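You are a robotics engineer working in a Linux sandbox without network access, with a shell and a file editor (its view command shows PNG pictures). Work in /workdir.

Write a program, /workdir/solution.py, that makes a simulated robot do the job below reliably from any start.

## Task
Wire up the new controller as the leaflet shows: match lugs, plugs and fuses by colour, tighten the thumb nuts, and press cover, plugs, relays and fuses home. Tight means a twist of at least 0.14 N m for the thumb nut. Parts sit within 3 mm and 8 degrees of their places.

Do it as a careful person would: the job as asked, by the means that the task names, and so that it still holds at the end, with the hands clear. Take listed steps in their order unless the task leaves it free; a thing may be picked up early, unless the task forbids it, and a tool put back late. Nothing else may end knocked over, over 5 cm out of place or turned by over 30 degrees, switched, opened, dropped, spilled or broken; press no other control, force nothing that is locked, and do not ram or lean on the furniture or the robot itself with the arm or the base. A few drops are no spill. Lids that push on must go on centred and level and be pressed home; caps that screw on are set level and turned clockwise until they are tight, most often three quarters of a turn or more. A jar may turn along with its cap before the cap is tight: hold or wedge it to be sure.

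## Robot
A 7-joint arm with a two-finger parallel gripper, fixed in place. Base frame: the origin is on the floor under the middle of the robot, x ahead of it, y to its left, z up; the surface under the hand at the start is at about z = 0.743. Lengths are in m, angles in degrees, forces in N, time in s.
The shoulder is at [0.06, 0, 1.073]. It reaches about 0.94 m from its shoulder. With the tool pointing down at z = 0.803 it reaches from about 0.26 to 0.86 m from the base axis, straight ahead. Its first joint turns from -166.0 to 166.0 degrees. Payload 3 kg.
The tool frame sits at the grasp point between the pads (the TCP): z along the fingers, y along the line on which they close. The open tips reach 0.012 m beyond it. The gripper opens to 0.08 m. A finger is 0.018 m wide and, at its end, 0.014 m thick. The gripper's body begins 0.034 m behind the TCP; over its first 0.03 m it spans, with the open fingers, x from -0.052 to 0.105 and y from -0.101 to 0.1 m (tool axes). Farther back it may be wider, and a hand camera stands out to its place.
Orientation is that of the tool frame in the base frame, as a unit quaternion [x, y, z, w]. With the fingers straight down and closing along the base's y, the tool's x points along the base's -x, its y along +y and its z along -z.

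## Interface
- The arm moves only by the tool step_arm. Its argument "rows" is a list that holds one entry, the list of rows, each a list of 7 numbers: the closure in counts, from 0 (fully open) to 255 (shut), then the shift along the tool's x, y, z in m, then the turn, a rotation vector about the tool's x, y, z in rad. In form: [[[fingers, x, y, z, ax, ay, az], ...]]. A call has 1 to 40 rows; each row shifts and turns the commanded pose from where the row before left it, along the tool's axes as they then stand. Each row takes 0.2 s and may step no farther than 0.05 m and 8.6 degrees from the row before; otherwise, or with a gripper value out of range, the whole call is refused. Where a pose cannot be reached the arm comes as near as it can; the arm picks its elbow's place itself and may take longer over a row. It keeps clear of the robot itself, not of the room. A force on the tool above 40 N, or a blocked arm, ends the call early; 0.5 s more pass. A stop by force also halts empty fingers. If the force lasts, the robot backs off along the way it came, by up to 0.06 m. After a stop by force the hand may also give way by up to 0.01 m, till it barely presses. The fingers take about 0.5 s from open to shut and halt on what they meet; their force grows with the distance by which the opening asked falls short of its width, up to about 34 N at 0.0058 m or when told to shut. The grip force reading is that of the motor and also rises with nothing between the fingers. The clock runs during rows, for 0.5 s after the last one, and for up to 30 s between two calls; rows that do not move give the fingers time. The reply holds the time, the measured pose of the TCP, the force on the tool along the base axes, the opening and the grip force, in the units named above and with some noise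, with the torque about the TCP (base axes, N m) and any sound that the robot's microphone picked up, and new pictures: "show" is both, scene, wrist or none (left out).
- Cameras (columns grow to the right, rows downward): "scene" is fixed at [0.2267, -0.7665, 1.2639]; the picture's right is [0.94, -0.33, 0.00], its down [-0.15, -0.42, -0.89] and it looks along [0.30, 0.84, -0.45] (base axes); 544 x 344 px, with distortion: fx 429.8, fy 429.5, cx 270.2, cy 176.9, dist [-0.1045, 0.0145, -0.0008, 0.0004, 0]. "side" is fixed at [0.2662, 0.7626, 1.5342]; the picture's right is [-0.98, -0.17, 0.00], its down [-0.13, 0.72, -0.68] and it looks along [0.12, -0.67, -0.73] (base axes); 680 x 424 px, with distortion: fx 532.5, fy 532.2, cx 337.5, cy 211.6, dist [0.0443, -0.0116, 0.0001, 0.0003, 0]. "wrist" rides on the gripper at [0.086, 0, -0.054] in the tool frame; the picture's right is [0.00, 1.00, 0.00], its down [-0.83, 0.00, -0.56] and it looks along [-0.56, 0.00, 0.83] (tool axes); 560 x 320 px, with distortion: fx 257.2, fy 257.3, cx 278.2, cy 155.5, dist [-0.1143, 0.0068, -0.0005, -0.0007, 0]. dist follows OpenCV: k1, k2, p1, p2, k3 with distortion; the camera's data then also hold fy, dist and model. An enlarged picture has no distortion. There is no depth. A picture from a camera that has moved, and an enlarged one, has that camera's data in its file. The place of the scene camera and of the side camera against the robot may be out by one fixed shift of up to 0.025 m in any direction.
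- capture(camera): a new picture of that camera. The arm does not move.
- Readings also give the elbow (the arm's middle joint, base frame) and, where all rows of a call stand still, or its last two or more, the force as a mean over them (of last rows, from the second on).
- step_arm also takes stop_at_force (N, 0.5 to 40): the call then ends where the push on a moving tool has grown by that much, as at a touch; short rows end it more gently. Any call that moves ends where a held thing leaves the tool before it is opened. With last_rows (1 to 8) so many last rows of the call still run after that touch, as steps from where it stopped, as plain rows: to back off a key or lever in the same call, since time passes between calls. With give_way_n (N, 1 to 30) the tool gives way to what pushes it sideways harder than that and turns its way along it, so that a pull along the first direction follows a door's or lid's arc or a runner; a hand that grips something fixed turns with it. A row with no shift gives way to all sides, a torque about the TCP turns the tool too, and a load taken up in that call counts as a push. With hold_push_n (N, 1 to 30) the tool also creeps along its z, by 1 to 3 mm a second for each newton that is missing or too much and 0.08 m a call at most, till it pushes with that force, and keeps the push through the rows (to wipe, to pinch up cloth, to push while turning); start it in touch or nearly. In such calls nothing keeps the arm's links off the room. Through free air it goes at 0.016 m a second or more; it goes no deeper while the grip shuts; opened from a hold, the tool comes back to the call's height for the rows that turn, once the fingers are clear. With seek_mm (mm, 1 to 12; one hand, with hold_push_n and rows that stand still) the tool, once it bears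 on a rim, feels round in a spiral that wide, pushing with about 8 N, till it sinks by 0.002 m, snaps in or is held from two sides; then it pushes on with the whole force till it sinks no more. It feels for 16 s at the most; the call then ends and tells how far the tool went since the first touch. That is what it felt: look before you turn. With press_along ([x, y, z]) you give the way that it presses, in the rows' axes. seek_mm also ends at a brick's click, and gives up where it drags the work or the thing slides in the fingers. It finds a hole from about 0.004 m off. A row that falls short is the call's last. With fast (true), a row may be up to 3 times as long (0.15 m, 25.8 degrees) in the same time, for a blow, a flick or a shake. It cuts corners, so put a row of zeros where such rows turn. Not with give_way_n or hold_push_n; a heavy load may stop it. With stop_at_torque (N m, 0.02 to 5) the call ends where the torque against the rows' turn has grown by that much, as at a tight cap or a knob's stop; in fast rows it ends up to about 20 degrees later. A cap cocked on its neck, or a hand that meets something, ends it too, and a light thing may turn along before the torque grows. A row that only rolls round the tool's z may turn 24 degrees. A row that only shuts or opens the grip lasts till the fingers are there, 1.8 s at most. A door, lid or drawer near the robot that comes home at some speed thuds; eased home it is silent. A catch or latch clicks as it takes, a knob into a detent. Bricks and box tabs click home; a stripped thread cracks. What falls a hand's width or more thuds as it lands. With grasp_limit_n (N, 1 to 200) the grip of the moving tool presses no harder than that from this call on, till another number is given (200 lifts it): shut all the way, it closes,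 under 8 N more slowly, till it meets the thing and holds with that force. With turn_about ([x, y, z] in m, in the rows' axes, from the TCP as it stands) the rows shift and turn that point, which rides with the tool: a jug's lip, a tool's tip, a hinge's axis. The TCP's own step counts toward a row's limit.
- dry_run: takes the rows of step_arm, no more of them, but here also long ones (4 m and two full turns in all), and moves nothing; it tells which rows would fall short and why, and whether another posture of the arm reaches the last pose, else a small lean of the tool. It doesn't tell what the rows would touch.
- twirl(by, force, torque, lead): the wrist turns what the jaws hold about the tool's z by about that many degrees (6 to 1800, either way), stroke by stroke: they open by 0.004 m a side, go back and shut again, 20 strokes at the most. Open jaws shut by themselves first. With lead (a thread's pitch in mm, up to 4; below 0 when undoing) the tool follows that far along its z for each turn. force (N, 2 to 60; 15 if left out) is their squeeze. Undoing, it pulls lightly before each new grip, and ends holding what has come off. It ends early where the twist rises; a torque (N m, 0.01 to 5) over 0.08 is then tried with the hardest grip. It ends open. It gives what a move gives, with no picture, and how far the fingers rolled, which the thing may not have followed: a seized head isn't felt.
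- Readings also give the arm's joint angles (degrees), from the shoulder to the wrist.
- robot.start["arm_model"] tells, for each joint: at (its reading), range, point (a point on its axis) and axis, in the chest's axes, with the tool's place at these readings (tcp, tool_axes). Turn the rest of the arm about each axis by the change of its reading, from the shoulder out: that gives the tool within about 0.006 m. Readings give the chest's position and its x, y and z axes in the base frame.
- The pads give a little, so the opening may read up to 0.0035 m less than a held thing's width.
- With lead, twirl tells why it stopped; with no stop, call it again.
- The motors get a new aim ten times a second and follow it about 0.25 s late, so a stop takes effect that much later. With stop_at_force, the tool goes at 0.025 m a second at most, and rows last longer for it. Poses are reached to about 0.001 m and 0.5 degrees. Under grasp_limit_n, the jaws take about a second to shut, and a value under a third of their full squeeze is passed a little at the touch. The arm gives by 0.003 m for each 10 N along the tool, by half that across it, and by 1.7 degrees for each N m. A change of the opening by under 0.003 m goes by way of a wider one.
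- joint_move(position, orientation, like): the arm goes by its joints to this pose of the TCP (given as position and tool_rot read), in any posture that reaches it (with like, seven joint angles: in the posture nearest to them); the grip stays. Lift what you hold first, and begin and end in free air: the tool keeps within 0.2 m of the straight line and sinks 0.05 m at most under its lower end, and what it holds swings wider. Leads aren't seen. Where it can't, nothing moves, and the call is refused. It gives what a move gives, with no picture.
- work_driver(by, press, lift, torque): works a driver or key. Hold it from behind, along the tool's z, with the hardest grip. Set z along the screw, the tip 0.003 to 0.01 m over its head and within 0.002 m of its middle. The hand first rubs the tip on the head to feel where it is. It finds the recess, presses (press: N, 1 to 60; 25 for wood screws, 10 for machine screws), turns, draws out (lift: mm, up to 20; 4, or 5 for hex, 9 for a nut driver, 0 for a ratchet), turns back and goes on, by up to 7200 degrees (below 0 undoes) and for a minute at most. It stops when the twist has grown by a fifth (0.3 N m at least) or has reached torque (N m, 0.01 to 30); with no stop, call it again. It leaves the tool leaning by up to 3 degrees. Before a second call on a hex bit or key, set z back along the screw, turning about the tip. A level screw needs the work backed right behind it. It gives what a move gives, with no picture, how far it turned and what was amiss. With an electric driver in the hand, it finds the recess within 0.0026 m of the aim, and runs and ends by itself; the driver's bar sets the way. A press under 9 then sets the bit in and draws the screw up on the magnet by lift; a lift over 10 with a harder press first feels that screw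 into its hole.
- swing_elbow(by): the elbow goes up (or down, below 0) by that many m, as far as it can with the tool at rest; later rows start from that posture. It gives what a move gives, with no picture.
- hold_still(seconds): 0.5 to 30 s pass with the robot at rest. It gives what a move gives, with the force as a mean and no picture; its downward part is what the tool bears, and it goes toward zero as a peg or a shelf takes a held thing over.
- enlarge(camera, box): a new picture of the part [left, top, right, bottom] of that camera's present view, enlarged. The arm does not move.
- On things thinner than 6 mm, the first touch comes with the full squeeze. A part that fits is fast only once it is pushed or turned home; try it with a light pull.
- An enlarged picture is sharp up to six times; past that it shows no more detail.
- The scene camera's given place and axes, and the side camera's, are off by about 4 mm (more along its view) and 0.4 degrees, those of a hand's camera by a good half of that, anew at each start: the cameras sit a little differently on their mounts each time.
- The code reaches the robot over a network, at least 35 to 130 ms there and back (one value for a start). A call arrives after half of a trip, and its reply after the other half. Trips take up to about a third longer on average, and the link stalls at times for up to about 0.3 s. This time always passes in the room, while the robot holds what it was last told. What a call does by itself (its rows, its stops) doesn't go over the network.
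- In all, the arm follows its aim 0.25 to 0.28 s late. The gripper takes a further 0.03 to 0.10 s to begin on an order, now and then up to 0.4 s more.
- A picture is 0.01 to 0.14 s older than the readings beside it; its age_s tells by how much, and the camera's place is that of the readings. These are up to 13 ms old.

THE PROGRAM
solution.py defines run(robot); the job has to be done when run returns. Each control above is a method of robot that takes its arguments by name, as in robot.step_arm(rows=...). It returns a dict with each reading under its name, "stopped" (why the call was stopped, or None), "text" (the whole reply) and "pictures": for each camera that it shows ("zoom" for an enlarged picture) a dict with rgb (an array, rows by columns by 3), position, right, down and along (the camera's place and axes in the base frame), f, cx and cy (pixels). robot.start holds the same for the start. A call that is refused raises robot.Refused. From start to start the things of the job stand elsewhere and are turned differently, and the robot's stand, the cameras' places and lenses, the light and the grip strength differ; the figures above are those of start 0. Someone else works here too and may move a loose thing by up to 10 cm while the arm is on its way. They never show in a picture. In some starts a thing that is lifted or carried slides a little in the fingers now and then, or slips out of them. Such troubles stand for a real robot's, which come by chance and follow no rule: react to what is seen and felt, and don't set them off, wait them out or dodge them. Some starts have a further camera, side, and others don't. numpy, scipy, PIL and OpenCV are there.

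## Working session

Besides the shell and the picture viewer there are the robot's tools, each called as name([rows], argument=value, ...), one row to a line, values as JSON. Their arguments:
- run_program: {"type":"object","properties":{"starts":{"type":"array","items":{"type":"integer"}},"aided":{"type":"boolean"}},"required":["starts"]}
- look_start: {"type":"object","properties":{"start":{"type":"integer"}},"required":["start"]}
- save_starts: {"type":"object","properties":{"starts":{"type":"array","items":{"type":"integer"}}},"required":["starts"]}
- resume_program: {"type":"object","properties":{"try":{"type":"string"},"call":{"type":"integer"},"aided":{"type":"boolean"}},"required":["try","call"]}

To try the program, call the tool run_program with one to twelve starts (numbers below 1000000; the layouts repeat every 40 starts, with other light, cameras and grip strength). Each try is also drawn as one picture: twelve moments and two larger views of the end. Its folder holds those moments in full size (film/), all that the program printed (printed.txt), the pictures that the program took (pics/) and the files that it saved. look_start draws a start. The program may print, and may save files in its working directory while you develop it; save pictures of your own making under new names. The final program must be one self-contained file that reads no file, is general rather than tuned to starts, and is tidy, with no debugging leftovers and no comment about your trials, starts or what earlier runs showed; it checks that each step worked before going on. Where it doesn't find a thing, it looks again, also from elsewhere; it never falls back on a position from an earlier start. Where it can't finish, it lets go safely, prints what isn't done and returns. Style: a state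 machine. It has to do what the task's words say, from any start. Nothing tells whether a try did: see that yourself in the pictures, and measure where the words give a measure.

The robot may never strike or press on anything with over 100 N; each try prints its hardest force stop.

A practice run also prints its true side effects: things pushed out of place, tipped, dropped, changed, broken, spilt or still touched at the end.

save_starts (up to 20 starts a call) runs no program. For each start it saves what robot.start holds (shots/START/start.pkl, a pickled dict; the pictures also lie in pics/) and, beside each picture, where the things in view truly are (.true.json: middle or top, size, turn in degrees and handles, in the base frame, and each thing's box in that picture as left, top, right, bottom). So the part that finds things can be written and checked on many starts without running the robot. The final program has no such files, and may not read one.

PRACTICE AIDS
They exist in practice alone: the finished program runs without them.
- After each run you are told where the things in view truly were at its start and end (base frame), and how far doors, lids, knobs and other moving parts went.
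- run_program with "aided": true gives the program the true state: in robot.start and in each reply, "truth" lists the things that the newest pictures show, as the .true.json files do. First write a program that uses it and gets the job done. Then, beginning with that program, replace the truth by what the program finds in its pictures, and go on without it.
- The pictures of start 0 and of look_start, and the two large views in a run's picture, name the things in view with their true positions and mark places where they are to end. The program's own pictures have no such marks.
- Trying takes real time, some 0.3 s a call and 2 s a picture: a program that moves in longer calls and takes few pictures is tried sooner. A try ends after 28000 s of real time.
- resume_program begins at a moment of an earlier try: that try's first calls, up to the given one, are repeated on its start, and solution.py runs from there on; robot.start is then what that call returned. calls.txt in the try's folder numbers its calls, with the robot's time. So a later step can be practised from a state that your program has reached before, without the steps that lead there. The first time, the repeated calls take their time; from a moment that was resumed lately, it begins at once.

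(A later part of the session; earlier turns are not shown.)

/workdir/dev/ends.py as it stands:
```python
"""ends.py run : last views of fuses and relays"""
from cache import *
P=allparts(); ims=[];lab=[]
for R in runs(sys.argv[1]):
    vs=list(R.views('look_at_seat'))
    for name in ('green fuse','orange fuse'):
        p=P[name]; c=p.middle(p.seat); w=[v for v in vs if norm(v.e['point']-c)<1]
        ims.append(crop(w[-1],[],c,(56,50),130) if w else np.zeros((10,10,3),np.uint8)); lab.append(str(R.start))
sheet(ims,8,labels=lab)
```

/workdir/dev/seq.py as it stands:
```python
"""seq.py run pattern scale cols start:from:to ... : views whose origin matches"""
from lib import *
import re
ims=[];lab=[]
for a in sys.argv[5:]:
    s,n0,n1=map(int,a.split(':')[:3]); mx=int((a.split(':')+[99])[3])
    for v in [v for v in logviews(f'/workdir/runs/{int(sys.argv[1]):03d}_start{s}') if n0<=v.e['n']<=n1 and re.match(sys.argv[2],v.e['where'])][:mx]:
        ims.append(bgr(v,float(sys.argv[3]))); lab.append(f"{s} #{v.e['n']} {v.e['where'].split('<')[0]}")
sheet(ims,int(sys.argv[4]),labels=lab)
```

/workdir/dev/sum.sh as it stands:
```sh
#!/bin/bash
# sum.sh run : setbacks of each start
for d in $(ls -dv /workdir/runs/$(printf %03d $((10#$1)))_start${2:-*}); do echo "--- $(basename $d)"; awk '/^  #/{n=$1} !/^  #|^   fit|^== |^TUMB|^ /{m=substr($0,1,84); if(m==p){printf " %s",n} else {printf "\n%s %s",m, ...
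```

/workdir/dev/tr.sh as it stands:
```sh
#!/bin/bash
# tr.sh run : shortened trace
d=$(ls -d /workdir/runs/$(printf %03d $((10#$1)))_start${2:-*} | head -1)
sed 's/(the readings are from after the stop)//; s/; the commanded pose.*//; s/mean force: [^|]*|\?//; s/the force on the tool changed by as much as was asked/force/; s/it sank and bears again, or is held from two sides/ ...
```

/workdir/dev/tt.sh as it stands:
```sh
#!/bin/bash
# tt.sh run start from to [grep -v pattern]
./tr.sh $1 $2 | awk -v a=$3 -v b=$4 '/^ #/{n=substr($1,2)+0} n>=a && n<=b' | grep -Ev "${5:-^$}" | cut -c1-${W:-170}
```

```bash
cd /workdir/dev; ./sum.sh 043 | cut -c1-150; python ends.py 043
```

```text
--- 043_start261
The controller is wired up. #805
--- 043_start262
The controller is wired up. #964
--- 043_start263
red lug: the fingers do not hold it as planned #202
purple plug: it has slid in the fingers #810
purple plug: stopped in row 5: the held thing left the tool; the commanded pose is n #838
The controller is wired up. #1114
--- 043_start264
green lug: the red lug is in the way #57
red lug: there was no room to grip it #237 #280 #326 #373
red lug: it is nowhere to be seen #564 #734
SKIPPED red lug #738
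green fuse: the fingers do not hold it as planned #1251
OUT OF TIME #1311
Not done: orange fuse. #1316
--- 043_start265
green lug: the red lug is in the way #63
green fuse: the orange fuse is in the way #842
The controller is wired up. #977
--- 043_start266
nut black: the fingers do not hold it as planned #140
The controller is wired up. #878
--- 043_start267
The controller is wired up. #832
--- 043_start268
orange fuse: stopped in row 3: the held thing left the tool; the commanded pose is n #813
The controller is wired up. #902
--- 043_start269
nut yellow: it is no longer where it was seen #476
The controller is wired up. #984
--- 043_start271
red lug: it is no longer where it was seen #120
The controller is wired up. #886
--- 043_start272
The controller is wired up. #922
--- 043_start274
The controller is wired up. #846
```

View /tmp/m.png

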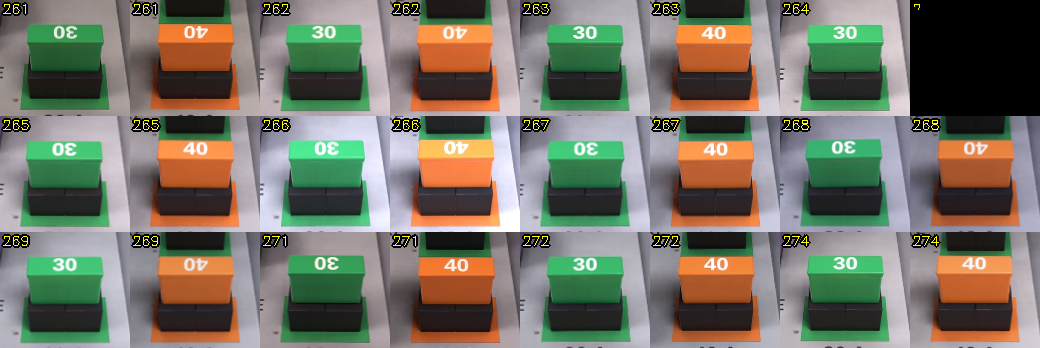

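```bash
cd /workdir/dev; python seq.py 043 'look_around|approach' 0.6 4 264:55:80:3 264:115:380:17; W=150 ./tt.sh 043 264 116 330 'fit [^al]|fit app|settle|view|let_go|grasp|look|== app|== pick|pick_up' | head -70
```

```text
 #118 t210 press<seek p[38. 42.8 27. ] y180 l10 d[0. 0. 0.] F[0.3 -0.2 3.5] w11.1/32 went: [0.0, 0.001, 0.0001] | stop 8: sank
== check yellow lug (after call 120, cpu 20)
== search red lug (after call 122, cpu 21)
 fit lying_pose q0.36 at[285.3 175.9 5.4] x[-0.31 -0.95 0.05] z[0.03 0.04 1. ]
 fit lying_pose q0.36 at[285.3 175.9 5.4] x[-0.31 -0.95 0.05] z[0.03 0.04 1. ]
 fit any_pose_in q0.79 at[285.3 174.5 7.9] x[0.31 0.95 0.01] z[-0.82 0.27 -0.5 ]
 fit any_pose_in q0.79 at[285.3 174.5 7.9] x[0.31 0.95 0.01] z[-0.82 0.27 -0.5 ]
 fit any_pose_in q0.79 at[285.3 174.5 7.9] x[0.31 0.95 0.01] z[-0.82 0.27 -0.5 ]
== plan red lug (after call 129, cpu 27)
 route cost 19.4 w11/19 y72 l-14 m50 -> [230. 174. 38.] y61 l40 m37 coil 108
 #130 t235 travel<approach p[284.8 174.1 67.8] y72 l14 d[0.2 -0.7 -0.2] F[0.4 0.3 -0.2] w19.3/0 
 #133 t238 touch<reach_down p[284.1 174.4 17.8] y72 l14 d[0. 0. 0.] F[-0.3 0.6 -0.3] w19.3/0 stop 7: force
 #139 t246 travel<carry p[237. 169.1 67.6] y61 l40 d[-0. -0.3 0.4] F[-0.6 0.1 0. ] w10.2/30 
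== set_down red lug (after call 140, cpu 28)
 #141 t250 touch<ease p[249.3 210.7 84.1] y61 l40 d[0. 0. 0.] F[-1.3 -3.1 -1.1] w10.2/30 stop 14: force
 #142 t252 ease<set_down p[235.9 169.9 67.6] y61 l40 d[-1.1 0.4 0.5] F[0.5 0.1 -0.3] w10.2/29 
 #144 t255 touch<set_down p[235.8 170.1 44.7] y62 l39 d[-0.3 0.6 0.9] F[-0.1 0.4 0.6] w10.2/30 
== search red lug (after call 146, cpu 28)
 fit lying_pose q0.58 at[233.6 206. 5.6] x[0.41 0.91 -0.04] z[0.12 -0.01 0.99]
 fit lying_pose q0.58 at[233.6 206. 5.6] x[0.41 0.91 -0.04] z[0.12 -0.01 0.99]
 fit any_pose_in q0.87 at[232.5 204.7 7.3] x[0.39 0.92 0.02] z[-0.89 0.37 0.26]
 fit any_pose_in q0.87 at[232.5 204.7 7.3] x[0.39 0.92 0.02] z[-0.89 0.37 0.26]
 fit any_pose_in q0.87 at[232.5 204.7 7.3] x[0.39 0.92 0.02] z[-0.89 0.37 0.26]
== plan red lug (after call 155, cpu 35)
 route cost 18.3 w11/22 y67 l-1 m53 -> [230. 174. 38.] y61 l40 m38 coil 113
 #156 t276 travel<approach p[232.3 205.8 64.5] y67 l1 d[-0.1 1.1 1.2] F[0.3 0. 0.6] w22.2/0 
 #160 t281 touch<reach_down p[232.6 204.8 13.6] y67 l1 d[0.3 0.1 0.2] F[-0.8 -0.5 1.4] w22.2/0 
 #165 t288 travel<carry p[231.7 171.8 65.7] y61 l39 d[-1.4 0. 1. ] F[0.2 0.4 0.3] w10.4/29 
== set_down red lug (after call 166, cpu 36)
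 #167 t292 touch<ease p[244.3 214.6 83. ] y61 l39 d[0. 0. 0.] F[0.2 -2.8 -1.7] w10.4/28 stop 15: force
 #168 t294 ease<set_down p[232.8 172.8 65.7] y61 l40 d[-0.3 1.1 1. ] F[-0.4 0.1 0. ] w10.4/29 
 #171 t297 touch<set_down p[233.6 172.3 42.4] y61 l40 d[0.6 0.3 0.6] F[0.3 -0.3 0.2] w10.4/28 
== search red lug (after call 173, cpu 36)
 fit lying_pose q0.49 at[230.7 200.4 5.7] x[-0.29 -0.96 0.03] z[0.12 -0. 0.99]
 fit lying_pose q0.49 at[230.7 200.4 5.7] x[-0.29 -0.96 0.03] z[0.12 -0. 0.99]
 fit any_pose_in q0.86 at[229.4 198.5 7.3] x[0.27 0.96 0. ] z[0.88 -0.25 -0.41]
 fit any_pose_in q0.86 at[229.4 198.5 7.3] x[0.27 0.96 0. ] z[0.88 -0.25 -0.41]
 fit any_pose_in q0.86 at[229.4 198.5 7.3] x[0.27 0.96 0. ] z[0.88 -0.25 -0.41]
== plan red lug (after call 180, cpu 44)
 route cost 20.8 w11/24 y89 l-14 m48 -> [279. 164. 38.] y61 l-40 m6 coil 106
 #181 t320 travel<unwind p[96.6 103. 196.7] y17 l0 d[0.3 0.2 0.9] F[-0.5 -1.1 0.7] w18.2/0 
 #182 t322 unwind<approach p[96.4 102.3 225.4] y17 l0 d[0. 0. 0.] F[0.5 -1.1 0.8] w18.2/0 
 #183 t325 travel<approach p[229.8 199.3 69.5] y90 l14 d[-0.3 0.8 0.9] F[-0.7 0.3 0.5] w24.4/0 
 #187 t329 touch<reach_down p[229.8 199.3 19.3] y89 l14 d[-0.3 0.7 0.6] F[-0.2 0.6 0.1] w24.4/0 
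 #192 t338 travel<carry p[271.2 168.8 68.2] y62 l40 d[-0.2 0. 0.6] F[-1.6 0.1 -0.2] w10.0/30 
== set_down red lug (after call 193, cpu 45)
 #194 t341 touch<ease p[286.7 196.9 80.4] y61 l40 d[0. 0. 0.] F[-2.8 -1. 0.2] w10.0/29 stop 11: force
 #195 t343 ease<set_down p[271.6 169.2 68.7] y61 l40 d[0.2 0.5 1.1] F[-0.4 0.1 0.4] w10.0/30 
 #197 t345 touch<set_down p[271.8 168.5 44.2] y61 l41 d[-0.1 0.5 0.1] F[-1.8 -0.5 0.1] w10.0/30 
== search red lug (after call 199, cpu 45)
 fit lying_pose q0.54 at[287.8 185.6 5.5] x[0.33 0.95 -0.01] z[0.05 -0. 1. ]
 fit lying_pose q0.59 at[287.7 185.5 5.8] x[0.37 0.93 -0.03] z[0.18 -0.04 0.98]
 fit any_pose_in q0.86 at[285.9 184.3 6.8] x[0.33 0.94 0.02] z[-0.92 0.32 0.25]
 fit any_pose_in q0.86 at[285.9 184.3 6.8] x[0.33 0.94 0.02] z[-0.92 0.32 0.25]
 fit any_pose_in q0.86 at[285.9 184.3 6.8] x[0.33 0.94 0.02] z[-0.92 0.32 0.25]
== plan red lug (after call 206, cpu 53)
 route cost 18.2 w11/22 y71 l-1 m46 -> [230. 174. 38.] y61 l40 m38 coil 109
 #207 t366 travel<approach p[286.4 184.7 64.9] y71 l1 d[0.5 0.5 1.6] F[1.6 -0.3 0.3] w21.2/0 
 #212 t371 touch<reach_down p[287. 184.8 13.2] y71 l1 d[1. 0.5 -0.3] F[0.7 -0.6 0.2] w21.2/0 
 #217 t379 travel<carry p[235.1 172.8 64.3] y61 l41 d[1.2 -0.2 -0.4] F[0.1 -0.4 -0.4] w10.4/30 
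== set_down red lug (after call 218, cpu 54)
 #219 t383 touch<ease p[246.8 216.5 83.4] y62 l40 d[0. 0. 0.] F[-0.8 -3. -1.3] w10.4/30 stop 15: force
 #220 t385 ease<set_down p[233.8 173.9 65.8] y61 l40 d[-0.1 1. 1.1] F[1. -0.3 -0.3] w10.4/29 
 #223 t388 touch<set_down p[234. 173.5 42.2] y61 l39 d[0.2 0.2 0.2] F[0.1 -0.7 -0.3] w10.4/29 
== search red lug (after call 225, cpu 54)
 fit lying_pose q0.51 at[233.6 203.5 5.6] x[0.34 0.94 -0.01] z[0.11 -0.03 0.99]
 fit lying_pose q0.59 at[233.7 203.4 5.7] x[-0.39 -0.92 0.09] z[0.48 -0.12 0.87]
 fit any_pose_in q0.86 at[232.2 201.8 7.1] x[0.34 0.94 0.02] z[0.86 -0.31 -0.4 ]
 fit any_pose_in q0.86 at[232.2 201.8 7.1] x[0.34 0.94 0.02] z[0.86 -0.31 -0.4 ]
 fit any_pose_in q0.86 at[232.2 201.8 7.1] x[0.34 0.94 0.02] z[0.86 -0.31 -0.4 ]
```

View /tmp/m.png

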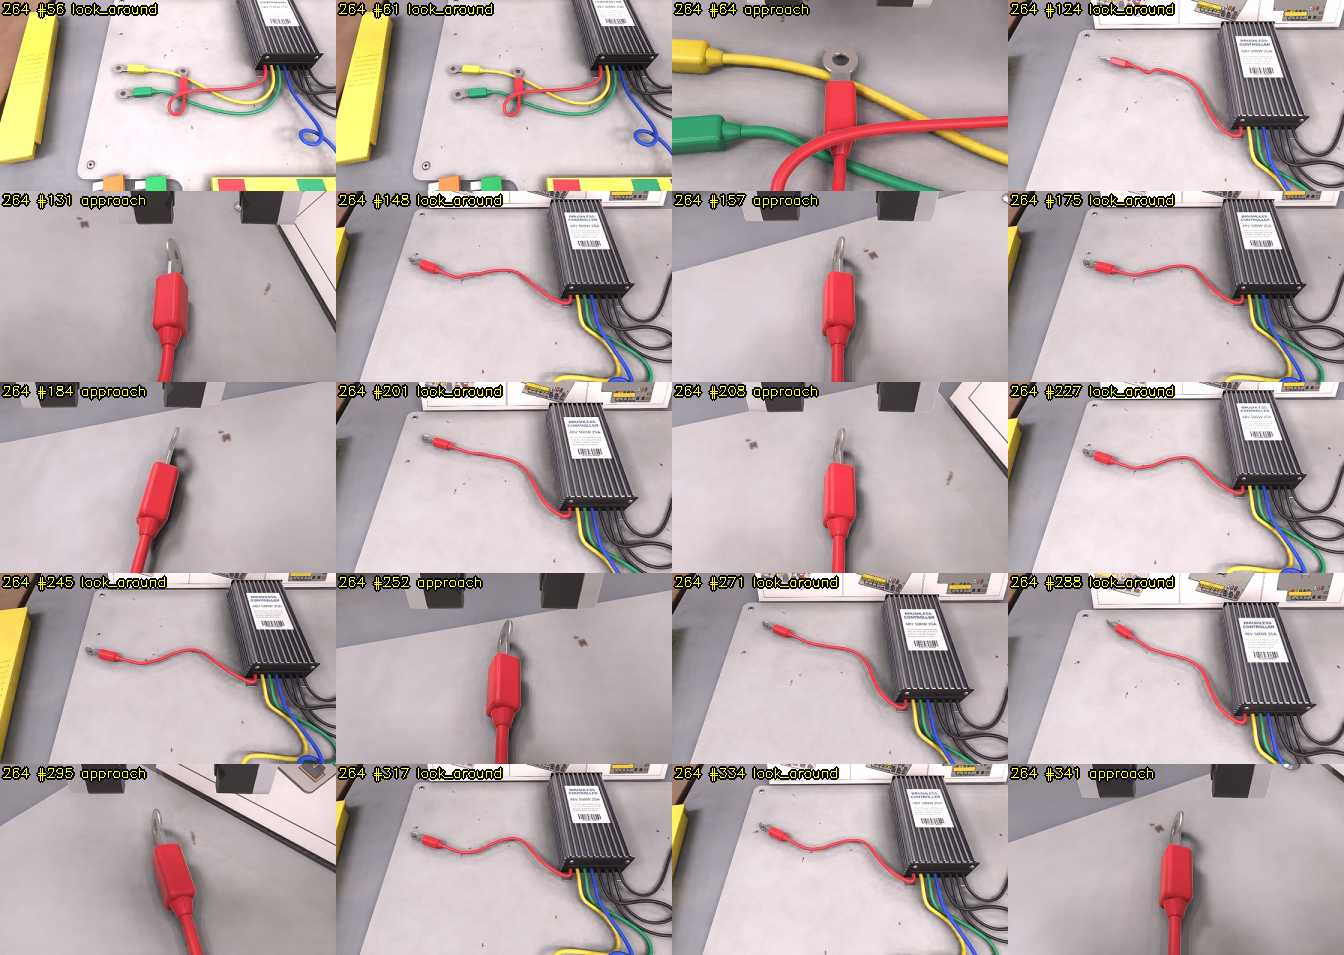

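```bash
cd /workdir; wc -l src/*.py; cat src/50_kinds.py | head -c 29000
```

```text
    16 src/00_head.py
   196 src/10_geom.py
    83 src/15_model.py
    37 src/16_parts.py
   177 src/20_view.py
    88 src/25_colour.py
   163 src/27_search.py
   309 src/30_arm.py
    78 src/40_site.py
   123 src/42_terrain.py
   171 src/45_plan.py
   629 src/50_kinds.py
   375 src/60_job.py
  2445 total
# --------------------------------------------------------------------------- the parts and how each goes in

CLEARING = (120, 190)


def best_fit(fits):
    return max(fits, key=lambda found: found[1])


def densified(line):
    return np.linspace(line[:-1], line[1:], 4, endpoint=False).reshape(-1, 3)


def upright(pose):
    """The pose of a part that looks the same from below, with its upper side up."""
    return pose if pose[2, 2] >= 0 else pose @ turn(X, 180)


class Part:
    """A loose part, what is known of it, and its seat."""

    faces = []
    tumbles = is_keyed = False
    symmetries = [np.eye(4)]
    lookalikes = [np.eye(4)]
    tumbled_lookalikes = []
    nests = []
    stances = []
    most_roll = 0.0
    most_slope = 0.2
    most_lean = 12.0
    slack = (3, 3, 0.7, 4, 4, 8)
    field = 100.0
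    survey_lean = -3.0
    carrying_height = 75.0
    caution = {}
    way_in = (0, 0, 14)
    side_play = [0]
    check_yaws = (0, 70)

    LEAST_QUALITY, SURE_QUALITY = 0.5, 0.68

    def __init__(self, name, colour, seat, relies_on=()):
        self.name, self.colour, self.seat, self.relies_on = name, colour, seat, relies_on
        self.done = self.was_put_in = self.is_fast = self.is_kinked = False
        self.last_seen = self.lost_at = self.coil = None
        self.tried_hands = []
        self.setbacks = self.misses = self.times_moved = self.times_in_the_way = 0

    def middle(self, pose):
        return apply(pose, (self.shape.corners.min(axis=0) + self.shape.corners.max(axis=0)) / 2)

    # ---- finding it

    def likely_spots(self):
        return ([] if self.last_seen is None else [self.last_seen[:2]]) + self.haunts

    def can_be_at(self, points):
        return True

    def identify(self, arm, terrain, rough, wide):
        """The part's pose from closer looks at a sighting, or None if it is something else, and the views taken."""
        if not self.tumbles:
            if not arm.is_at(wide.hand):
                arm.travel(wide.hand)
            view = arm.look(rough[:3, 3], 1.3 * self.field)
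            pose, quality = self.lying_pose(view, rough)
            if quality < 0.25 or (quality > self.SURE_QUALITY and not self.setbacks) or not self.tumbled_lookalikes:
                return pose if quality > self.LEAST_QUALITY else None, [view]
            rough = pose if quality > self.LEAST_QUALITY else rough
        views, found = [], [(rough, 0.0)]
        for view in self.views_from_around(arm, terrain, apply(rough, self.blob.corners.mean(axis=0))):
            views.append(view)
            if len(views) > 1:
                found.append(self.any_pose_in(views, found[-1][0] if found[-1][1] > self.LEAST_QUALITY else rough))
                if found[-1][1] < 0.38 or (found[-1][1] > 0.7 and not self.is_keyed):
                    break
        pose, quality = found[-1] if found[-1][1] > self.LEAST_QUALITY or best_fit(found)[1] < 0.62 else best_fit(found)
        return pose if quality > self.LEAST_QUALITY else None, views

    def lying_pose(self, view, rough):
        """The pose and its quality from one view, for a part that lies about level."""
        pose, quality = best_fit(fit(self.shape, rough @ twin, [view], self.slack, FAR_REACHES) for twin in self.lookalikes)
        return pose, quality * (colour_share(self, view, pose) > 0.2)

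    def views_from_around(self, arm, terrain, point):
        for roll in (-60, 50, 160):
            with contextlib.suppress(Setback):
                hands = [arm.outlook(point, arm.bearing(point) + roll, lean, 155) for lean in (-5, 8, 20)]
                arm.travel(next((hand for hand in hands if terrain.in_sight(point, (hand @ CAMERA)[:3, 3])), hands[-1]))
                yield arm.look(point, 150)

    def any_pose_in(self, views, rough):
        """The pose and its quality from views from several sides, however the part may lie."""
        centre = shift(self.blob.corners.mean(axis=0))
        poses = np.vstack([scattered([rough @ centre], 2500, spread) for spread in ((4, 4, 6, 120, 120, 120), (6, 6, 5, 10, 10, 60))])
        outlines = climb(self, views, poses @ inverse(centre), (2.5, 2.5, 2.5, 10, 10, 10), 4.0, 10)
        if outlines[0][1] < 0.3:
            return rough, 0.0
        poses = scattered([pose @ twin for pose, _ in [*outlines, (rough, 0)] for twin in self.tumbled_lookalikes],
                          600 // len(self.tumbled_lookalikes), (3, 3, 3, 10, 10, 14))
        found = climb(self, views, poses, (1.5, 1.5, 1.5, 5, 5, 5), 2.5, 20, by_edges=True)

        def merit(pose):
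            return 1.5 * lettering_score(self.faces, pose, views) - self.is_sunk(pose)

        twins = sorted((found[0][0] @ twin for twin in self.tumbled_lookalikes), key=merit, reverse=True)[:12]
        best = max((fit(self.shape, twin, views, LOOSE_SLACK) for twin in twins), key=lambda f: f[1] + merit(f[0]))
        closer, _ = climb(self, views, scattered([best[0]], 6, (1, 1, 1, 2, 2, 2)), (1, 1, 1, 3, 3, 3), 1.2, 6, by_edges=True)[0]
        pose, quality = best_fit([best, *(fit(self.shape, guess, views, LOOSE_SLACK) for guess in (best[0], closer))])
        return pose, 0.0 if self.is_sunk(pose) else min(quality, 0.25 + silhouette_scores(self, views, pose[None], 1.5)[0])

    def is_sunk(self, pose):
        """Whether the pose is impossible because it lies in the bench or in something fixed."""
        corners, middle = apply(pose, self.shape.corners), apply(pose, self.blob.corners.mean(axis=0, keepdims=True))
        floor = 0 if PLATE.depth(corners * (1, 1, 0) - Z).max() < 0 else TABLE
        return corners[:, 2].min() < floor - 3 or min(BOARD.depth(middle), TRAY.depth(middle)) < 0

    def comes_before(self, other):
        return False

    def lies_under(self, other, pose, wide, terrain):
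        return False

    def is_pinned_by(self, other, pose, wide):
        return False

    def way_from_under(self, others, pose, wide, terrain):
        return None

    # ---- moving it

    def pinch_cost(self, hands):
        return 0.0

    def times_tried(self, hands):
        """How often the hand has been at about each of these poses to move the part."""
        return sum((np.abs(hands - tried)[..., :3, :] * (3, 3, 3, 0.15) < 1).all(axis=(-1, -2)) for tried in self.tried_hands)

    def stopovers(self, planner, pose, aside):
        """Goals on the free bench, the cheaper the more easily the part can go on to its seat from there.

        The part may be set down a little tilted, so that it tips into its stance.
        """
        goals = []
        for spot in planner.terrain.free_spots(CLEARING, 2, 38, 3):
            for stance, yaw in itertools.product(self.stances, range(0, 360, 30)):
                place = shift(spot) @ turn(Z, yaw)
                onward = planner.to_seat(planner.grips(place @ self.shape.resting(stance)))
                cost = planner.DETOUR + (0.4 * onward[0].cost if onward else 15 - 8 * stance[2, 2]) + CHANCE.uniform(0, 0.5)
                goals += [Goal(cost + 0.3 * norm(tilt), place @ self.shape.resting(turn(tilt, 1) @ stance), None, False)
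                          for tilt in (0 * X, 15 * X, -15 * X, 15 * Y, -15 * Y)]
        return goals

    def ease(self, arm, held):
        """Makes the part easier to handle later on, before it is set down at a stopover."""

    def refuge(self, terrain, pose):
        """Where to put the part back if, taken from this pose, it does not go in."""
        spots = terrain.free_spots(CLEARING, 1, 38, 3) if self.tumbles else []
        return shift(spots[0]) @ self.shape.resting(pose) if spots else pose

    def depth_below_top(self, grip):
        """How far below the part's highest point the fingertips get."""
        return max(0.0, apply(grip.hand @ grip.held, self.shape.corners)[:, 2].max() - grip.hand[2, 3] + 15)

    def pose_in_hand(self, arm, held):
        """Where the part now sits between the fingers; it may have slid."""
        pads, expected = arm.pose @ shift(0, 0, 6), arm.pose @ held
        view = arm.look(self.middle(expected), self.field)

        def fitted(guess):
            return fit(self.shape, guess, [view], (1, 0.3, 1, 1.5, 3, 1), pivot=pads)

        def slid(way):
            return likeliest(self.shape, [pads @ shift(by * way) @ turn(Y, pitch) @ inverse(pads) @ expected
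                                          for by in np.linspace(-14, 14, 49) for pitch in range(-56, 57, 2)], view)

        pose, quality = fitted(expected)
        across = unit(np.cross(Y, apply(inverse(pads), view.eye) - apply(inverse(pads), self.middle(expected))))
        other, other_quality = best_fit(fitted(fitted(slid(apply(turn(Y, angle), across)))[0]) for angle in (0, 36, 72, 108, 144))
        return inverse(arm.pose) @ (other if other_quality > max(quality + 0.1, 0.55) else pose)

    # ---- putting it in

    def entry(self, pose):
        """The pose just before the part goes in."""
        return shift(self.way_in) @ pose

    def is_near_seat(self, point):
        return point is not None and norm((point - self.seat[:3, 3])[:2]) < 30

    def still_to_go(self, pose):
        return float((pose - self.seat)[:3, 3] @ unit(self.way_in))

    def is_engaged(self, pose):
        """Whether the part is some way into its seat."""
        aside = norm(np.cross((pose - self.seat)[:3, 3], unit(self.way_in)))
        return aside < 2.5 and self.still_to_go(pose) < norm(self.way_in) - 1

    def install(self, arm, held):
        """Presses the part into its seat until it holds against a light pull."""
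        outward, arm.has_snapped = unit(self.way_in), False
        for force in (25, 28, 30):
            if force < 30 and self.is_engaged(arm.pose @ held):
                arm.press(-outward, force)
            else:
                arm.settle(self.entry(self.seat) @ inverse(held))
                arm.seek(-outward, force)
            self.is_fast = (arm.has_snapped or self.still_to_go(arm.pose @ held) < 3) and arm.is_held_back(outward)
            if self.is_fast:
                return arm.let_go(6)
        raise Setback("it does not go in")

    def look_at_seat(self, arm, yaw=0):
        """The part's pose if it is seen at its seat, else None, and the view."""
        point = self.middle(self.seat)
        arm.travel(arm.outlook(point, yaw, -10, 150))
        view = arm.look(point, self.field)
        poses = [shift(short * unit(self.way_in) + aside * Y) @ self.seat
                 for aside in self.side_play for short in np.arange(-2, 12, 0.5)]
        pose, quality = fit(self.shape, likeliest(self.shape, poses, view), [view],
                            (*(0.3 + np.abs(unit(self.way_in))), 1, 1, 1), (1.0, 0.7, 0.5, 0.45))
        return pose if quality > 0.45 else None, view

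    def is_home(self, pose):
        return self.is_fast and self.is_engaged(pose) and self.still_to_go(pose) < 2.2 and gap(pose, self.seat)[1] < 5


class Wired(Part):
    """A part on one of the controller's wires."""

    reach = 190.0
    caution = {"stop_at_force": 10}

    def likely_spots(self):
        return ([] if self.last_seen is None else [(0.6 * self.last_seen + 0.4 * OUTLET)[:2]]) + self.haunts

    def can_be_at(self, points):
        return (points[..., 0] > -12) & (points[..., 0] < 335) & (np.linalg.norm(points - OUTLET, axis=-1) < 320)

    def identify(self, arm, terrain, rough, wide):
        pose, views = super().identify(arm, terrain, rough, wide)
        if pose is None or not self.can_be_at(pose[:3, 3]):
            return None, views
        self.coil = wrap(180 - heading(pose[:3, 0]))
        return upright(pose), views

    def stopovers(self, planner, pose, aside):
        """Goals a little way towards the seat or, for a part that is in the way, at its place in the fan of wires."""
        here = pose[:3, 3]
        onward = (100, self.seat[1, 3], here[2]) - here
        near = OUTLET + apply(turn(Z, self.fan_angle), self.reach * X) if aside else here + unit(onward) * min(norm(onward), 70)
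        wanted = self.coil + aside * wrap(self.fan_angle - 180)
        turns = {np.clip(wanted, -most, most) for most in (0, 45, 90, 150, 220)}
        goals = [Goal(planner.DETOUR + 0.03 * norm(spot - near) + np.interp(abs(wanted - turned), (0, 120, 420), (0, 2.4, 24)),
                      shift(spot) @ turn(Z, heading(pose[:3, 0]) + turned) @ stance, turned, False)
                 for spot, stance, turned in itertools.product(planner.terrain.free_spots(near, 6, 26, 6), self.stances, turns)]
        return [goal for goal in goals if self.wire_needed(goal.pose) < max(self.reach - 5, self.wire_needed(pose))]

    def wire_needed(self, pose):
        return norm(apply(pose, -25 * X) - OUTLET)


class Lug(Wired):
    shape, blob, thickness = LUG, Shape([box(26, 10, 10)], spacing=3), 11.0
    rests = [shift(0, 0, 5.5)]
    lookalikes = [np.eye(4), turn(Z, 180)]
    tumbled_lookalikes = [turn(Z, yaw) @ turn(X, roll) for yaw in (0, 180) for roll in range(0, 180, 30)]
    haunts = [(150, 150), (260, 130)]
    holds = [*(Hold((24, 11.2, 8), side * Y, [lean], [(-11 if lean else -9.5, 0, 5.2)], cost=1.5 * (side > 0))
               for side in (-1, 1) for lean in (-10, 0, 10)),
             *both_ways((24, 11.2, 8), Y, range(-40, 41, 20), [(x, 0, 4) for x in (-12, 0, 12)], final=False),
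             *both_ways((25.8, 11.2, 8), Y, (-15, 0, 15), [(-15, 0, 4), (-17.5, 0, 4)], final=False),
             *both_ways(((-35, -19), 9, 4.6), Y, (-15, 0, 15), [(-27, 0, 4)], cost=6, final=False, width=4.6),
             *both_ways((24, 8, 10.8), Z, (0, 180), [(0, 0, 0)], cost=3, final=False),
             *both_ways(((21, 33), 15.2, 3.5), Y, [0], [(27, 0, 4.5)], cost=2, final=False)]
    most_slope = 0.7
    field = 125.0
    carrying_height = 46.0
    way_in = (-0.5, 0, 12)

    def __init__(self, colour):
        self.stud = shift(0, STUDS[colour], RING_SEAT + 0.9)
        self.fan_angle, self.reach = 95 - 0.4 * STUDS[colour], 170.0 if colour == "black" else 210.0
        self.wire = np.empty((0, 3))
        super().__init__(f"{colour} lug", colour, self.on_stud())

    @property
    def stances(self):
        """A lug on its side is let go half rolled over: backwards or, if its twisted wire resists that, onwards."""
        return self.rests + [shift(0, 0, 38) @ turn(X, side * (130 if self.times_moved % 2 else 50)) for side in (-1, 1)]

    def on_stud(self, yaw=0.0, rise=0.0, roll=0.0):
        return lifted(self.stud, rise) @ turn(Z, 180 + yaw) @ turn(X, roll) @ shift(-RING)

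    def identify(self, arm, terrain, rough, wide):
        pose, views = super().identify(arm, terrain, rough, wide)
        if pose is not None:
            self.wire, coil = follow_wire(wide, self.colour, pose)
            passing = apply(inverse(pose), self.wire[5:])
            is_looped = (LUG.depth(passing) < 3).any()
            # A wire that lies across the sleeve would wind round the fingers if its loop were undone.
            is_across = ((np.abs(passing[:, 0] + 8) < 12) & (np.abs(passing[:, 1]) < 2.2)).any()
            self.coil = 90 + wrap(coil - 90) if is_across or abs(coil - 90) > (330 if is_looped else 230) else coil
            is_bent = is_looped or (self.coil < 45 and self.lost_at is None)
            self.is_kinked = (is_bent and self.times_moved < 2) or pose[2, 2] < 0.6
        return pose, views

    def lying_pose(self, view, rough):
        found = super().lying_pose(view, rough)
        return found if found[1] > self.SURE_QUALITY else best_fit([found, self.pose_by_ring([view], rough, [5.5], [0])])

    def any_pose_in(self, views, rough):
        found = super().any_pose_in(views, rough)
        return best_fit([found, self.pose_by_ring(views, rough, range(2, 21, 3), (-15, 0, 15))])

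    def pose_by_ring(self, views, rough, heights, tilts):
        """Where the sleeve does not stand out from the wires around it, the lug is told by its ring."""
        xs, ys = rough[:2, 3, None] + np.arange(-50, 51, 1.25)
        places = np.array([[shift(place) for place in grid(xs, ys, [height])] for height in heights])
        scores = np.array([edge_scores(EYELET, views, level, 1.5) for level in places])
        best = scores.max(axis=0).reshape(len(xs), -1)
        peaks = np.argsort(-(best * (best == cv2.dilate(best, disc(7)))).ravel())[:12]
        rings = [ring @ turn(Z, yaw) for ring in places[scores.argmax(axis=0)[peaks], peaks] for yaw in range(0, 360, 4)]
        poses = [ring @ turn(Y, pitch) @ turn(X, roll) @ shift(-RING) for ring in rings
                 if colour_share(self, views[0], ring @ shift(-RING)) > 0.4 for pitch, roll in itertools.product(tilts, tilts)]
        guesses = climb(self, views, np.array([rough, *poses]), (1, 1, 0.3 * len(tilts), 7, 7, 3), 1.5, 16, by_edges=True)
        fits = [fit(LUG, guess, views, LOOSE_SLACK if len(views) > 1 else self.slack) for guess, _ in guesses[:5]]
        return best_fit((pose, quality * (quality > 0.55 and colour_share(self, views[0], pose) > 0.5 and self.can_be_at(pose[:3, 3])))
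                        for pose, quality in fits)

    def comes_before(self, other):
        """Whether the other part is a lug farther along the row of studs; the wires of those mostly lie on top."""
        return isinstance(other, Lug) and other.stud[1, 3] > self.stud[1, 3]

    def open_stretch(self, pose):
        """Points along the lug and its wire, between the terminal block and the bundle at the controller."""
        line = densified([*apply(pose, np.linspace(RING, -13 * X, 10)), *self.wire])
        return line[(np.linalg.norm(line - OUTLET, axis=1) > 80) & (line[:, 0] > 50)]

    def lies_under(self, other, pose, wide, terrain):
        """Whether another lug, or its wire, lies across this one."""
        line = self.open_stretch(pose)
        if not self.comes_before(other) or not len(line):
            return False
        covered = wide.sample(wide.project([line]), colour_map(wide, other.colour))[0] > 0.6
        for sleeve, score in sightings(other, wide, terrain)[:1]:
            covered |= (score > 0.6) & (np.abs(apply(inverse(sleeve), line)[:, :2]) < (16, 3)).all(axis=1)
        return covered.sum() >= 3

    def is_pinned_by(self, other, pose, wide):
        """Whether the wire of a lug that goes on earlier lies across the sleeve or just behind it."""
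        if not other.comes_before(self):
            return False
        line = densified([*apply(pose, np.linspace(11 * X, -13 * X, 7)), *self.wire[:8]])
        return (wide.sample(wide.project([line]), colour_map(wide, other.colour)) > 0.6).sum() >= 3

    def way_from_under(self, others, pose, wide, terrain):
        """The level direction in which the wire slips out from under another lug's ring, if one may rest on it."""
        line = self.open_stretch(pose)
        for sleeve, score in (found for other in filter(self.comes_before, others) for found in sightings(other, wide, terrain)[:1]):
            if score > 0.45 and (np.abs(apply(inverse(sleeve), line)[:, :2]) < (40, 7)).all(axis=1).any():
                return unit(min((line - sleeve[:3, 3]) * (1, 1, 0), key=norm))
        return None

    def pinch_cost(self, hands):
        """High for the hand's poses at which a loop of the wire would get between the fingers or under them."""
        local = np.abs((self.wire[4:] - hands[:, None, :3, 3]) @ hands[:, :3, :3])
        return np.max(ramp(local[..., 0], 14, 11) * np.interp(local[..., 1], (10, 15, 22, 26), (12, 4, 4, 0)), axis=1, initial=0)

    def stopovers(self, planner, pose, aside):
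        """A lug that has slipped off its stud is only drawn back a little, out from between the barriers."""
        in_lane = [Goal(planner.DETOUR - 4, shift(12, 0, 1) @ self.seat, None, False)] * bool(gap(pose, self.seat)[0] < 20)
        return in_lane + super().stopovers(planner, pose, aside)

    def ease(self, arm, held):
        """Pulls a kinked wire just taut, which straightens it, and bends one back that pushes the lug past its stud."""
        begin, pose = arm.aim, arm.pose @ held
        outward = unit((pose[:3, 3] - OUTLET) * (1, 1, 0))
        if self.is_kinked and angle_between(pose[:3, 0], outward) < 45:
            arm.touch(shift(60 * outward + 25 * Z) @ begin, 4, step=4)
        elif self.is_near_seat(pose[:3, 3]):
            arm.touch(shift(min(45, 10 * self.setbacks), 0, 0) @ begin, 4, step=4)
        arm.move(begin, step=10)

    def is_engaged(self, pose):
        return False

    def install(self, arm, held):
        """Lowers the ring over the stud."""
        self.coil, self.wire, self.is_kinked = 0.0, np.empty((0, 3)), False
        arm.settle(self.entry(self.seat) @ inverse(held))
        for _ in range(2):
            if arm.width < self.thickness - 3.6:
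                raise Setback("it has slipped out of the fingers")
            arm.seek(-Z, 5)
            if apply(arm.pose @ held, RING)[2] < RING_SEAT + 5:
                return arm.let_go(8, X)
        raise Setback("the ring does not go over the stud")

    def view_of_stud(self, arm, yaw):
        point = apply(self.stud, (20, 0, 4))
        arm.travel(arm.outlook(point, yaw, 12, 160), height=70)
        return arm.look(point, 145)

    def look_at_seat(self, arm, yaw=0):
        view = self.view_of_stud(arm, yaw)
        return self.pose_near_stud(view), view

    def pose_near_stud(self, view):
        """The lug's pose if the view shows it loosely on its stud or beside that."""
        guesses = [likeliest(LUG, [self.on_stud(*way) for way in grid(range(-50, 51), range(0, 11, 2), [roll])], view)
                   for roll in range(-45, 46, 15)]
        found = best_fit(fit(LUG, guess, [view], (1, 1, 1.5, 8, 8, 3), pivot=self.stud) for guess in guesses)
        if found[1] < 0.6:
            shifts = np.array([shift(step) for step in grid(range(-20, 31), range(-22, 23), [0])])
            guesses = [likeliest(LUG, shifts @ self.on_stud(yaw, 2), view) for yaw in range(-40, 41, 5)]
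            found = best_fit([found, *(fit(LUG, guess, [view], (2, 2, 1, 8, 8, 4)) for guess in guesses)])
        return found[0] if found[1] > 0.55 else None

    def is_home(self, pose):
        ring = apply(pose, RING)
        return norm((ring - self.stud[:3, 3])[:2]) < 2.8 and ring[2] < STUD_TOP + 1

    def turned(self, arm):
        """By how much the lug is turned under its nut, or None if it is not seen there."""
        screens = [(NUT, lifted(self.stud, 1))]
        for yaw in (0, 70):
            view = self.view_of_stud(arm, yaw)
            guess = likeliest(SHANK, [self.on_stud(angle) for angle in range(-45, 46)], view, screens)
            pose, quality = fit(SHANK, guess, [view], (0.7, 0.7, 0.3, 1, 1, 2), (1.4, 1.0, 0.7, 0.5, 0.45), self.stud, screens)
            if quality > 0.45 and self.is_home(pose):
                return heading(-pose[:3, 0])
        return None

    def straighten(self, arm, turned):
        """Dips an edge of the shut fingertips beside the sleeve and rakes the sleeve into line."""
        side, y = np.sign(turned), self.stud[1, 3]
        edge = np.array([8.8 * side, 0, 12.2])
        hand = hand_pose((41.5, y + 40 * np.sin(np.radians(turned)) + 10 * side, 19), 90, -25 * side) @ shift(-edge)
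        arm.travel(lifted(hand, 14), height=75, opening=1)
        arm.touch(hand, 6)
        for _ in range(4):
            beyond = side * (apply(arm.pose, edge)[1] - y) - 7.1
            if beyond < 0.6 or arm.touch(shift(0, -side * (beyond + 0.3), 0) @ arm.aim, 25):
                break
        arm.move(shift(0, 2 * side, 0) @ arm.pose, shift(0, 2 * side, 30) @ arm.pose, step=10)


class Plug(Wired):
    shape, thickness = PLUG, 20.0
    blob = Shape([Solid(np.vstack([box(22, 20, 12).corners, box((9, 21), 15, 8).corners]))], spacing=4)
    rests = stances = [shift(0, 0, 6.4)]
    lookalikes = tumbled_lookalikes = [np.eye(4), shift(10, 0, 0) @ turn(Z, 180)]
    haunts = [(160, -200)]
    holds = [Hold((20, 20, 11), -Y, (-15, 0, 15), [(-1, 0, 4.5)]),
             Hold((20, 20, 11), Y, (-15, 0, 15), [(-1, 0, 4.5)], cost=1.5),
             *both_ways((20, 20, 11), Y, range(-40, 41, 20), [(x, 0, 4) for x in (-10, 0, 10)], final=False)]
    most_lean = 17.0
    way_in = (13, 0, 0)

    def __init__(self, colour):
        super().__init__(f"{colour} plug", colour, shift(68.7, PLUG_SOCKETS[colour], 15.4) @ turn(Z, 180))
        self.fan_angle = -183 - 0.5 * PLUG_SOCKETS[colour]
        self.survey_lean = 26.0 if colour == "white" else 10.0


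class Nut(Part):
    shape, blob, thickness = NUT, Shape([Solid(np.vstack([circle(10.5, z, 12) for z in (6, 19.7)]))], spacing=5), 21.0
    rests = [np.eye(4), shift(0, 0, 10.3) @ turn(Y, 90)]
    stances = [turn(Y, angle) for angle in (0, 90, -90)]
    symmetries = [turn(Z, angle) for angle in range(0, 360, 15)]
    tumbled_lookalikes = [np.eye(4), shift(0, 0, 25.7) @ turn(X, 180)]
    haunts = [(-30, 200), (-30, -50)]
    holds = [Hold((14, 20.6, (6, 19.7)), Y, [0], [(0, 0, 21.2)]),
             Hold((14, 20.6, (6, 19.7)), Y, range(0, 360, 10), [(0, 0, 13)], final=False),
             Hold((12, 12, (0, 20)), Z, [-90], [(0, 0, 10)], cost=1, final=False)]
    slack = (3, 3, 1, 0.5, 0.5, 0.01)
    field = 80.0
    way_in = (0, 0, 10)

    SNUG, TIGHT = 0.1, 0.14
    CLEAR, LIGHT_HOLD = 27.5, 18.5

    def __init__(self, lug, relies_on):
        super().__init__(f"thumb nut on the {lug.colour} stud", "black", lifted(lug.stud, 0.9), relies_on)
        self.lug = lug

    def hand(self, yaw):
        """Where the hand turns the nut, with the fingertips above the towers."""
        return hand_pose((*self.seat[:2, 3], 45.2 if abs(self.seat[1, 3]) > 80 else 43.8), yaw)

    def install(self, arm, held):
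        """Screws the nut down, and straightens the lug under it."""
        if not self.is_engaged(arm.pose @ held):
            self.start_thread(arm, held)
        self.run_down(arm)
        for _ in range(4):
            self.tighten(arm)
            turned = self.lug.turned(arm)
            if turned is None:
                raise Setback("the lug is not seen lying flat under it")
            if abs(turned) < 4.5:
                self.is_fast = True
                return
            self.lug.straighten(arm, turned)
            arm.travel(lifted(self.hand(0), 12), height=58, opening=self.CLEAR)
        raise Setback("the lug under it stays askew")

    def start_thread(self, arm, held):
        """Sets the nut on the stud and turns it until it holds against a light pull."""
        def spun(hand, by):
            return [self.seat @ turn(Z, angle) @ inverse(self.seat) @ hand for angle in np.linspace(0, by, 2 + int(abs(by) / 8))[1:]]

        hand = self.entry(self.seat) @ inverse(held)
        for attempt in range(3):
            arm.roll_to(-175)
            hand = spun(hand, wrap(arm.attitude(arm.pose)[1] - arm.attitude(hand)[1]))[-1]
            arm.move(lifted(hand, 4), step=8)
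            arm.settle(hand)
            arm.touch(lifted(hand, -7), 6)
            if attempt or (arm.pose @ held)[2, 3] > STUD_TOP - 0.5:
                arm.seek(-Z, 5)
            arm.follow(*spun(arm.aim, arm.roll - 95), hold_push_n=4)
            if arm.touch(lifted(arm.pose, 5), 9, step=1):
                return arm.move(lifted(arm.aim, -1))
            arm.move(at_least(arm.aim, hand[2, 3] + 6), step=5)
        raise Setback("its thread does not catch")

    def run_down(self, arm):
        """Spins the nut in long, light strokes until it is snug."""
        arm.stay(opening=self.CLEAR)
        arm.settle(self.hand(arm.attitude(arm.pose)[1]))
        for _ in range(12):
            if arm.roll_to(-185):
                arm.settle(self.hand(arm.attitude(arm.pose)[1]))
            arm.stay(opening=self.LIGHT_HOLD)
            if arm.width < self.LIGHT_HOLD + 0.6:
                raise Setback("the fingers do not find it on the stud")
            snug = arm.roll_to(100, stop_at_torque=self.SNUG)
            arm.stay(opening=self.CLEAR)
            if snug:
                return

    def tighten(self, arm):
        """Turns slowly with the hardest grip until the twist is passed twice running, by as much as the grip allows."""
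        for excess in (0.08, 0.06, 0.04, 0.03, 0.02, 0.02):
            arm.roll_to(-60)
            arm.settle(self.hand(arm.attitude(arm.pose)[1]))
            arm.stay(opening=self.LIGHT_HOLD)
            arm.stay(opening=0)
            tight = all("torque" in str(arm.follow(arm.aim @ turn(Z, by), sweep=3, stop_at_torque=self.TIGHT + excess))
                        for by in (115, 40))
            arm.stay(opening=self.CLEAR)
            if tight:
                return arm.move(lifted(arm.aim, 20), step=10)
        raise Setback("it does not get tight")


class Cover(Part):
    shape, blob, thickness = COVER, Shape([box(242, 44, (-3, 0))], spacing=8), 44.0
    rests = [shift(0, 0, 24)]
    symmetries = [np.eye(4), turn(Z, 180)]
    haunts = [(210, 360)]
    holds = [Hold(((x - 9, x + 9), 44, (-17, -5)), Y, (-20, -10, 0, 10, 20), [(x, 0, -3)], cost=abs(x) / 10)
             for x in range(-40, 41, 5
```

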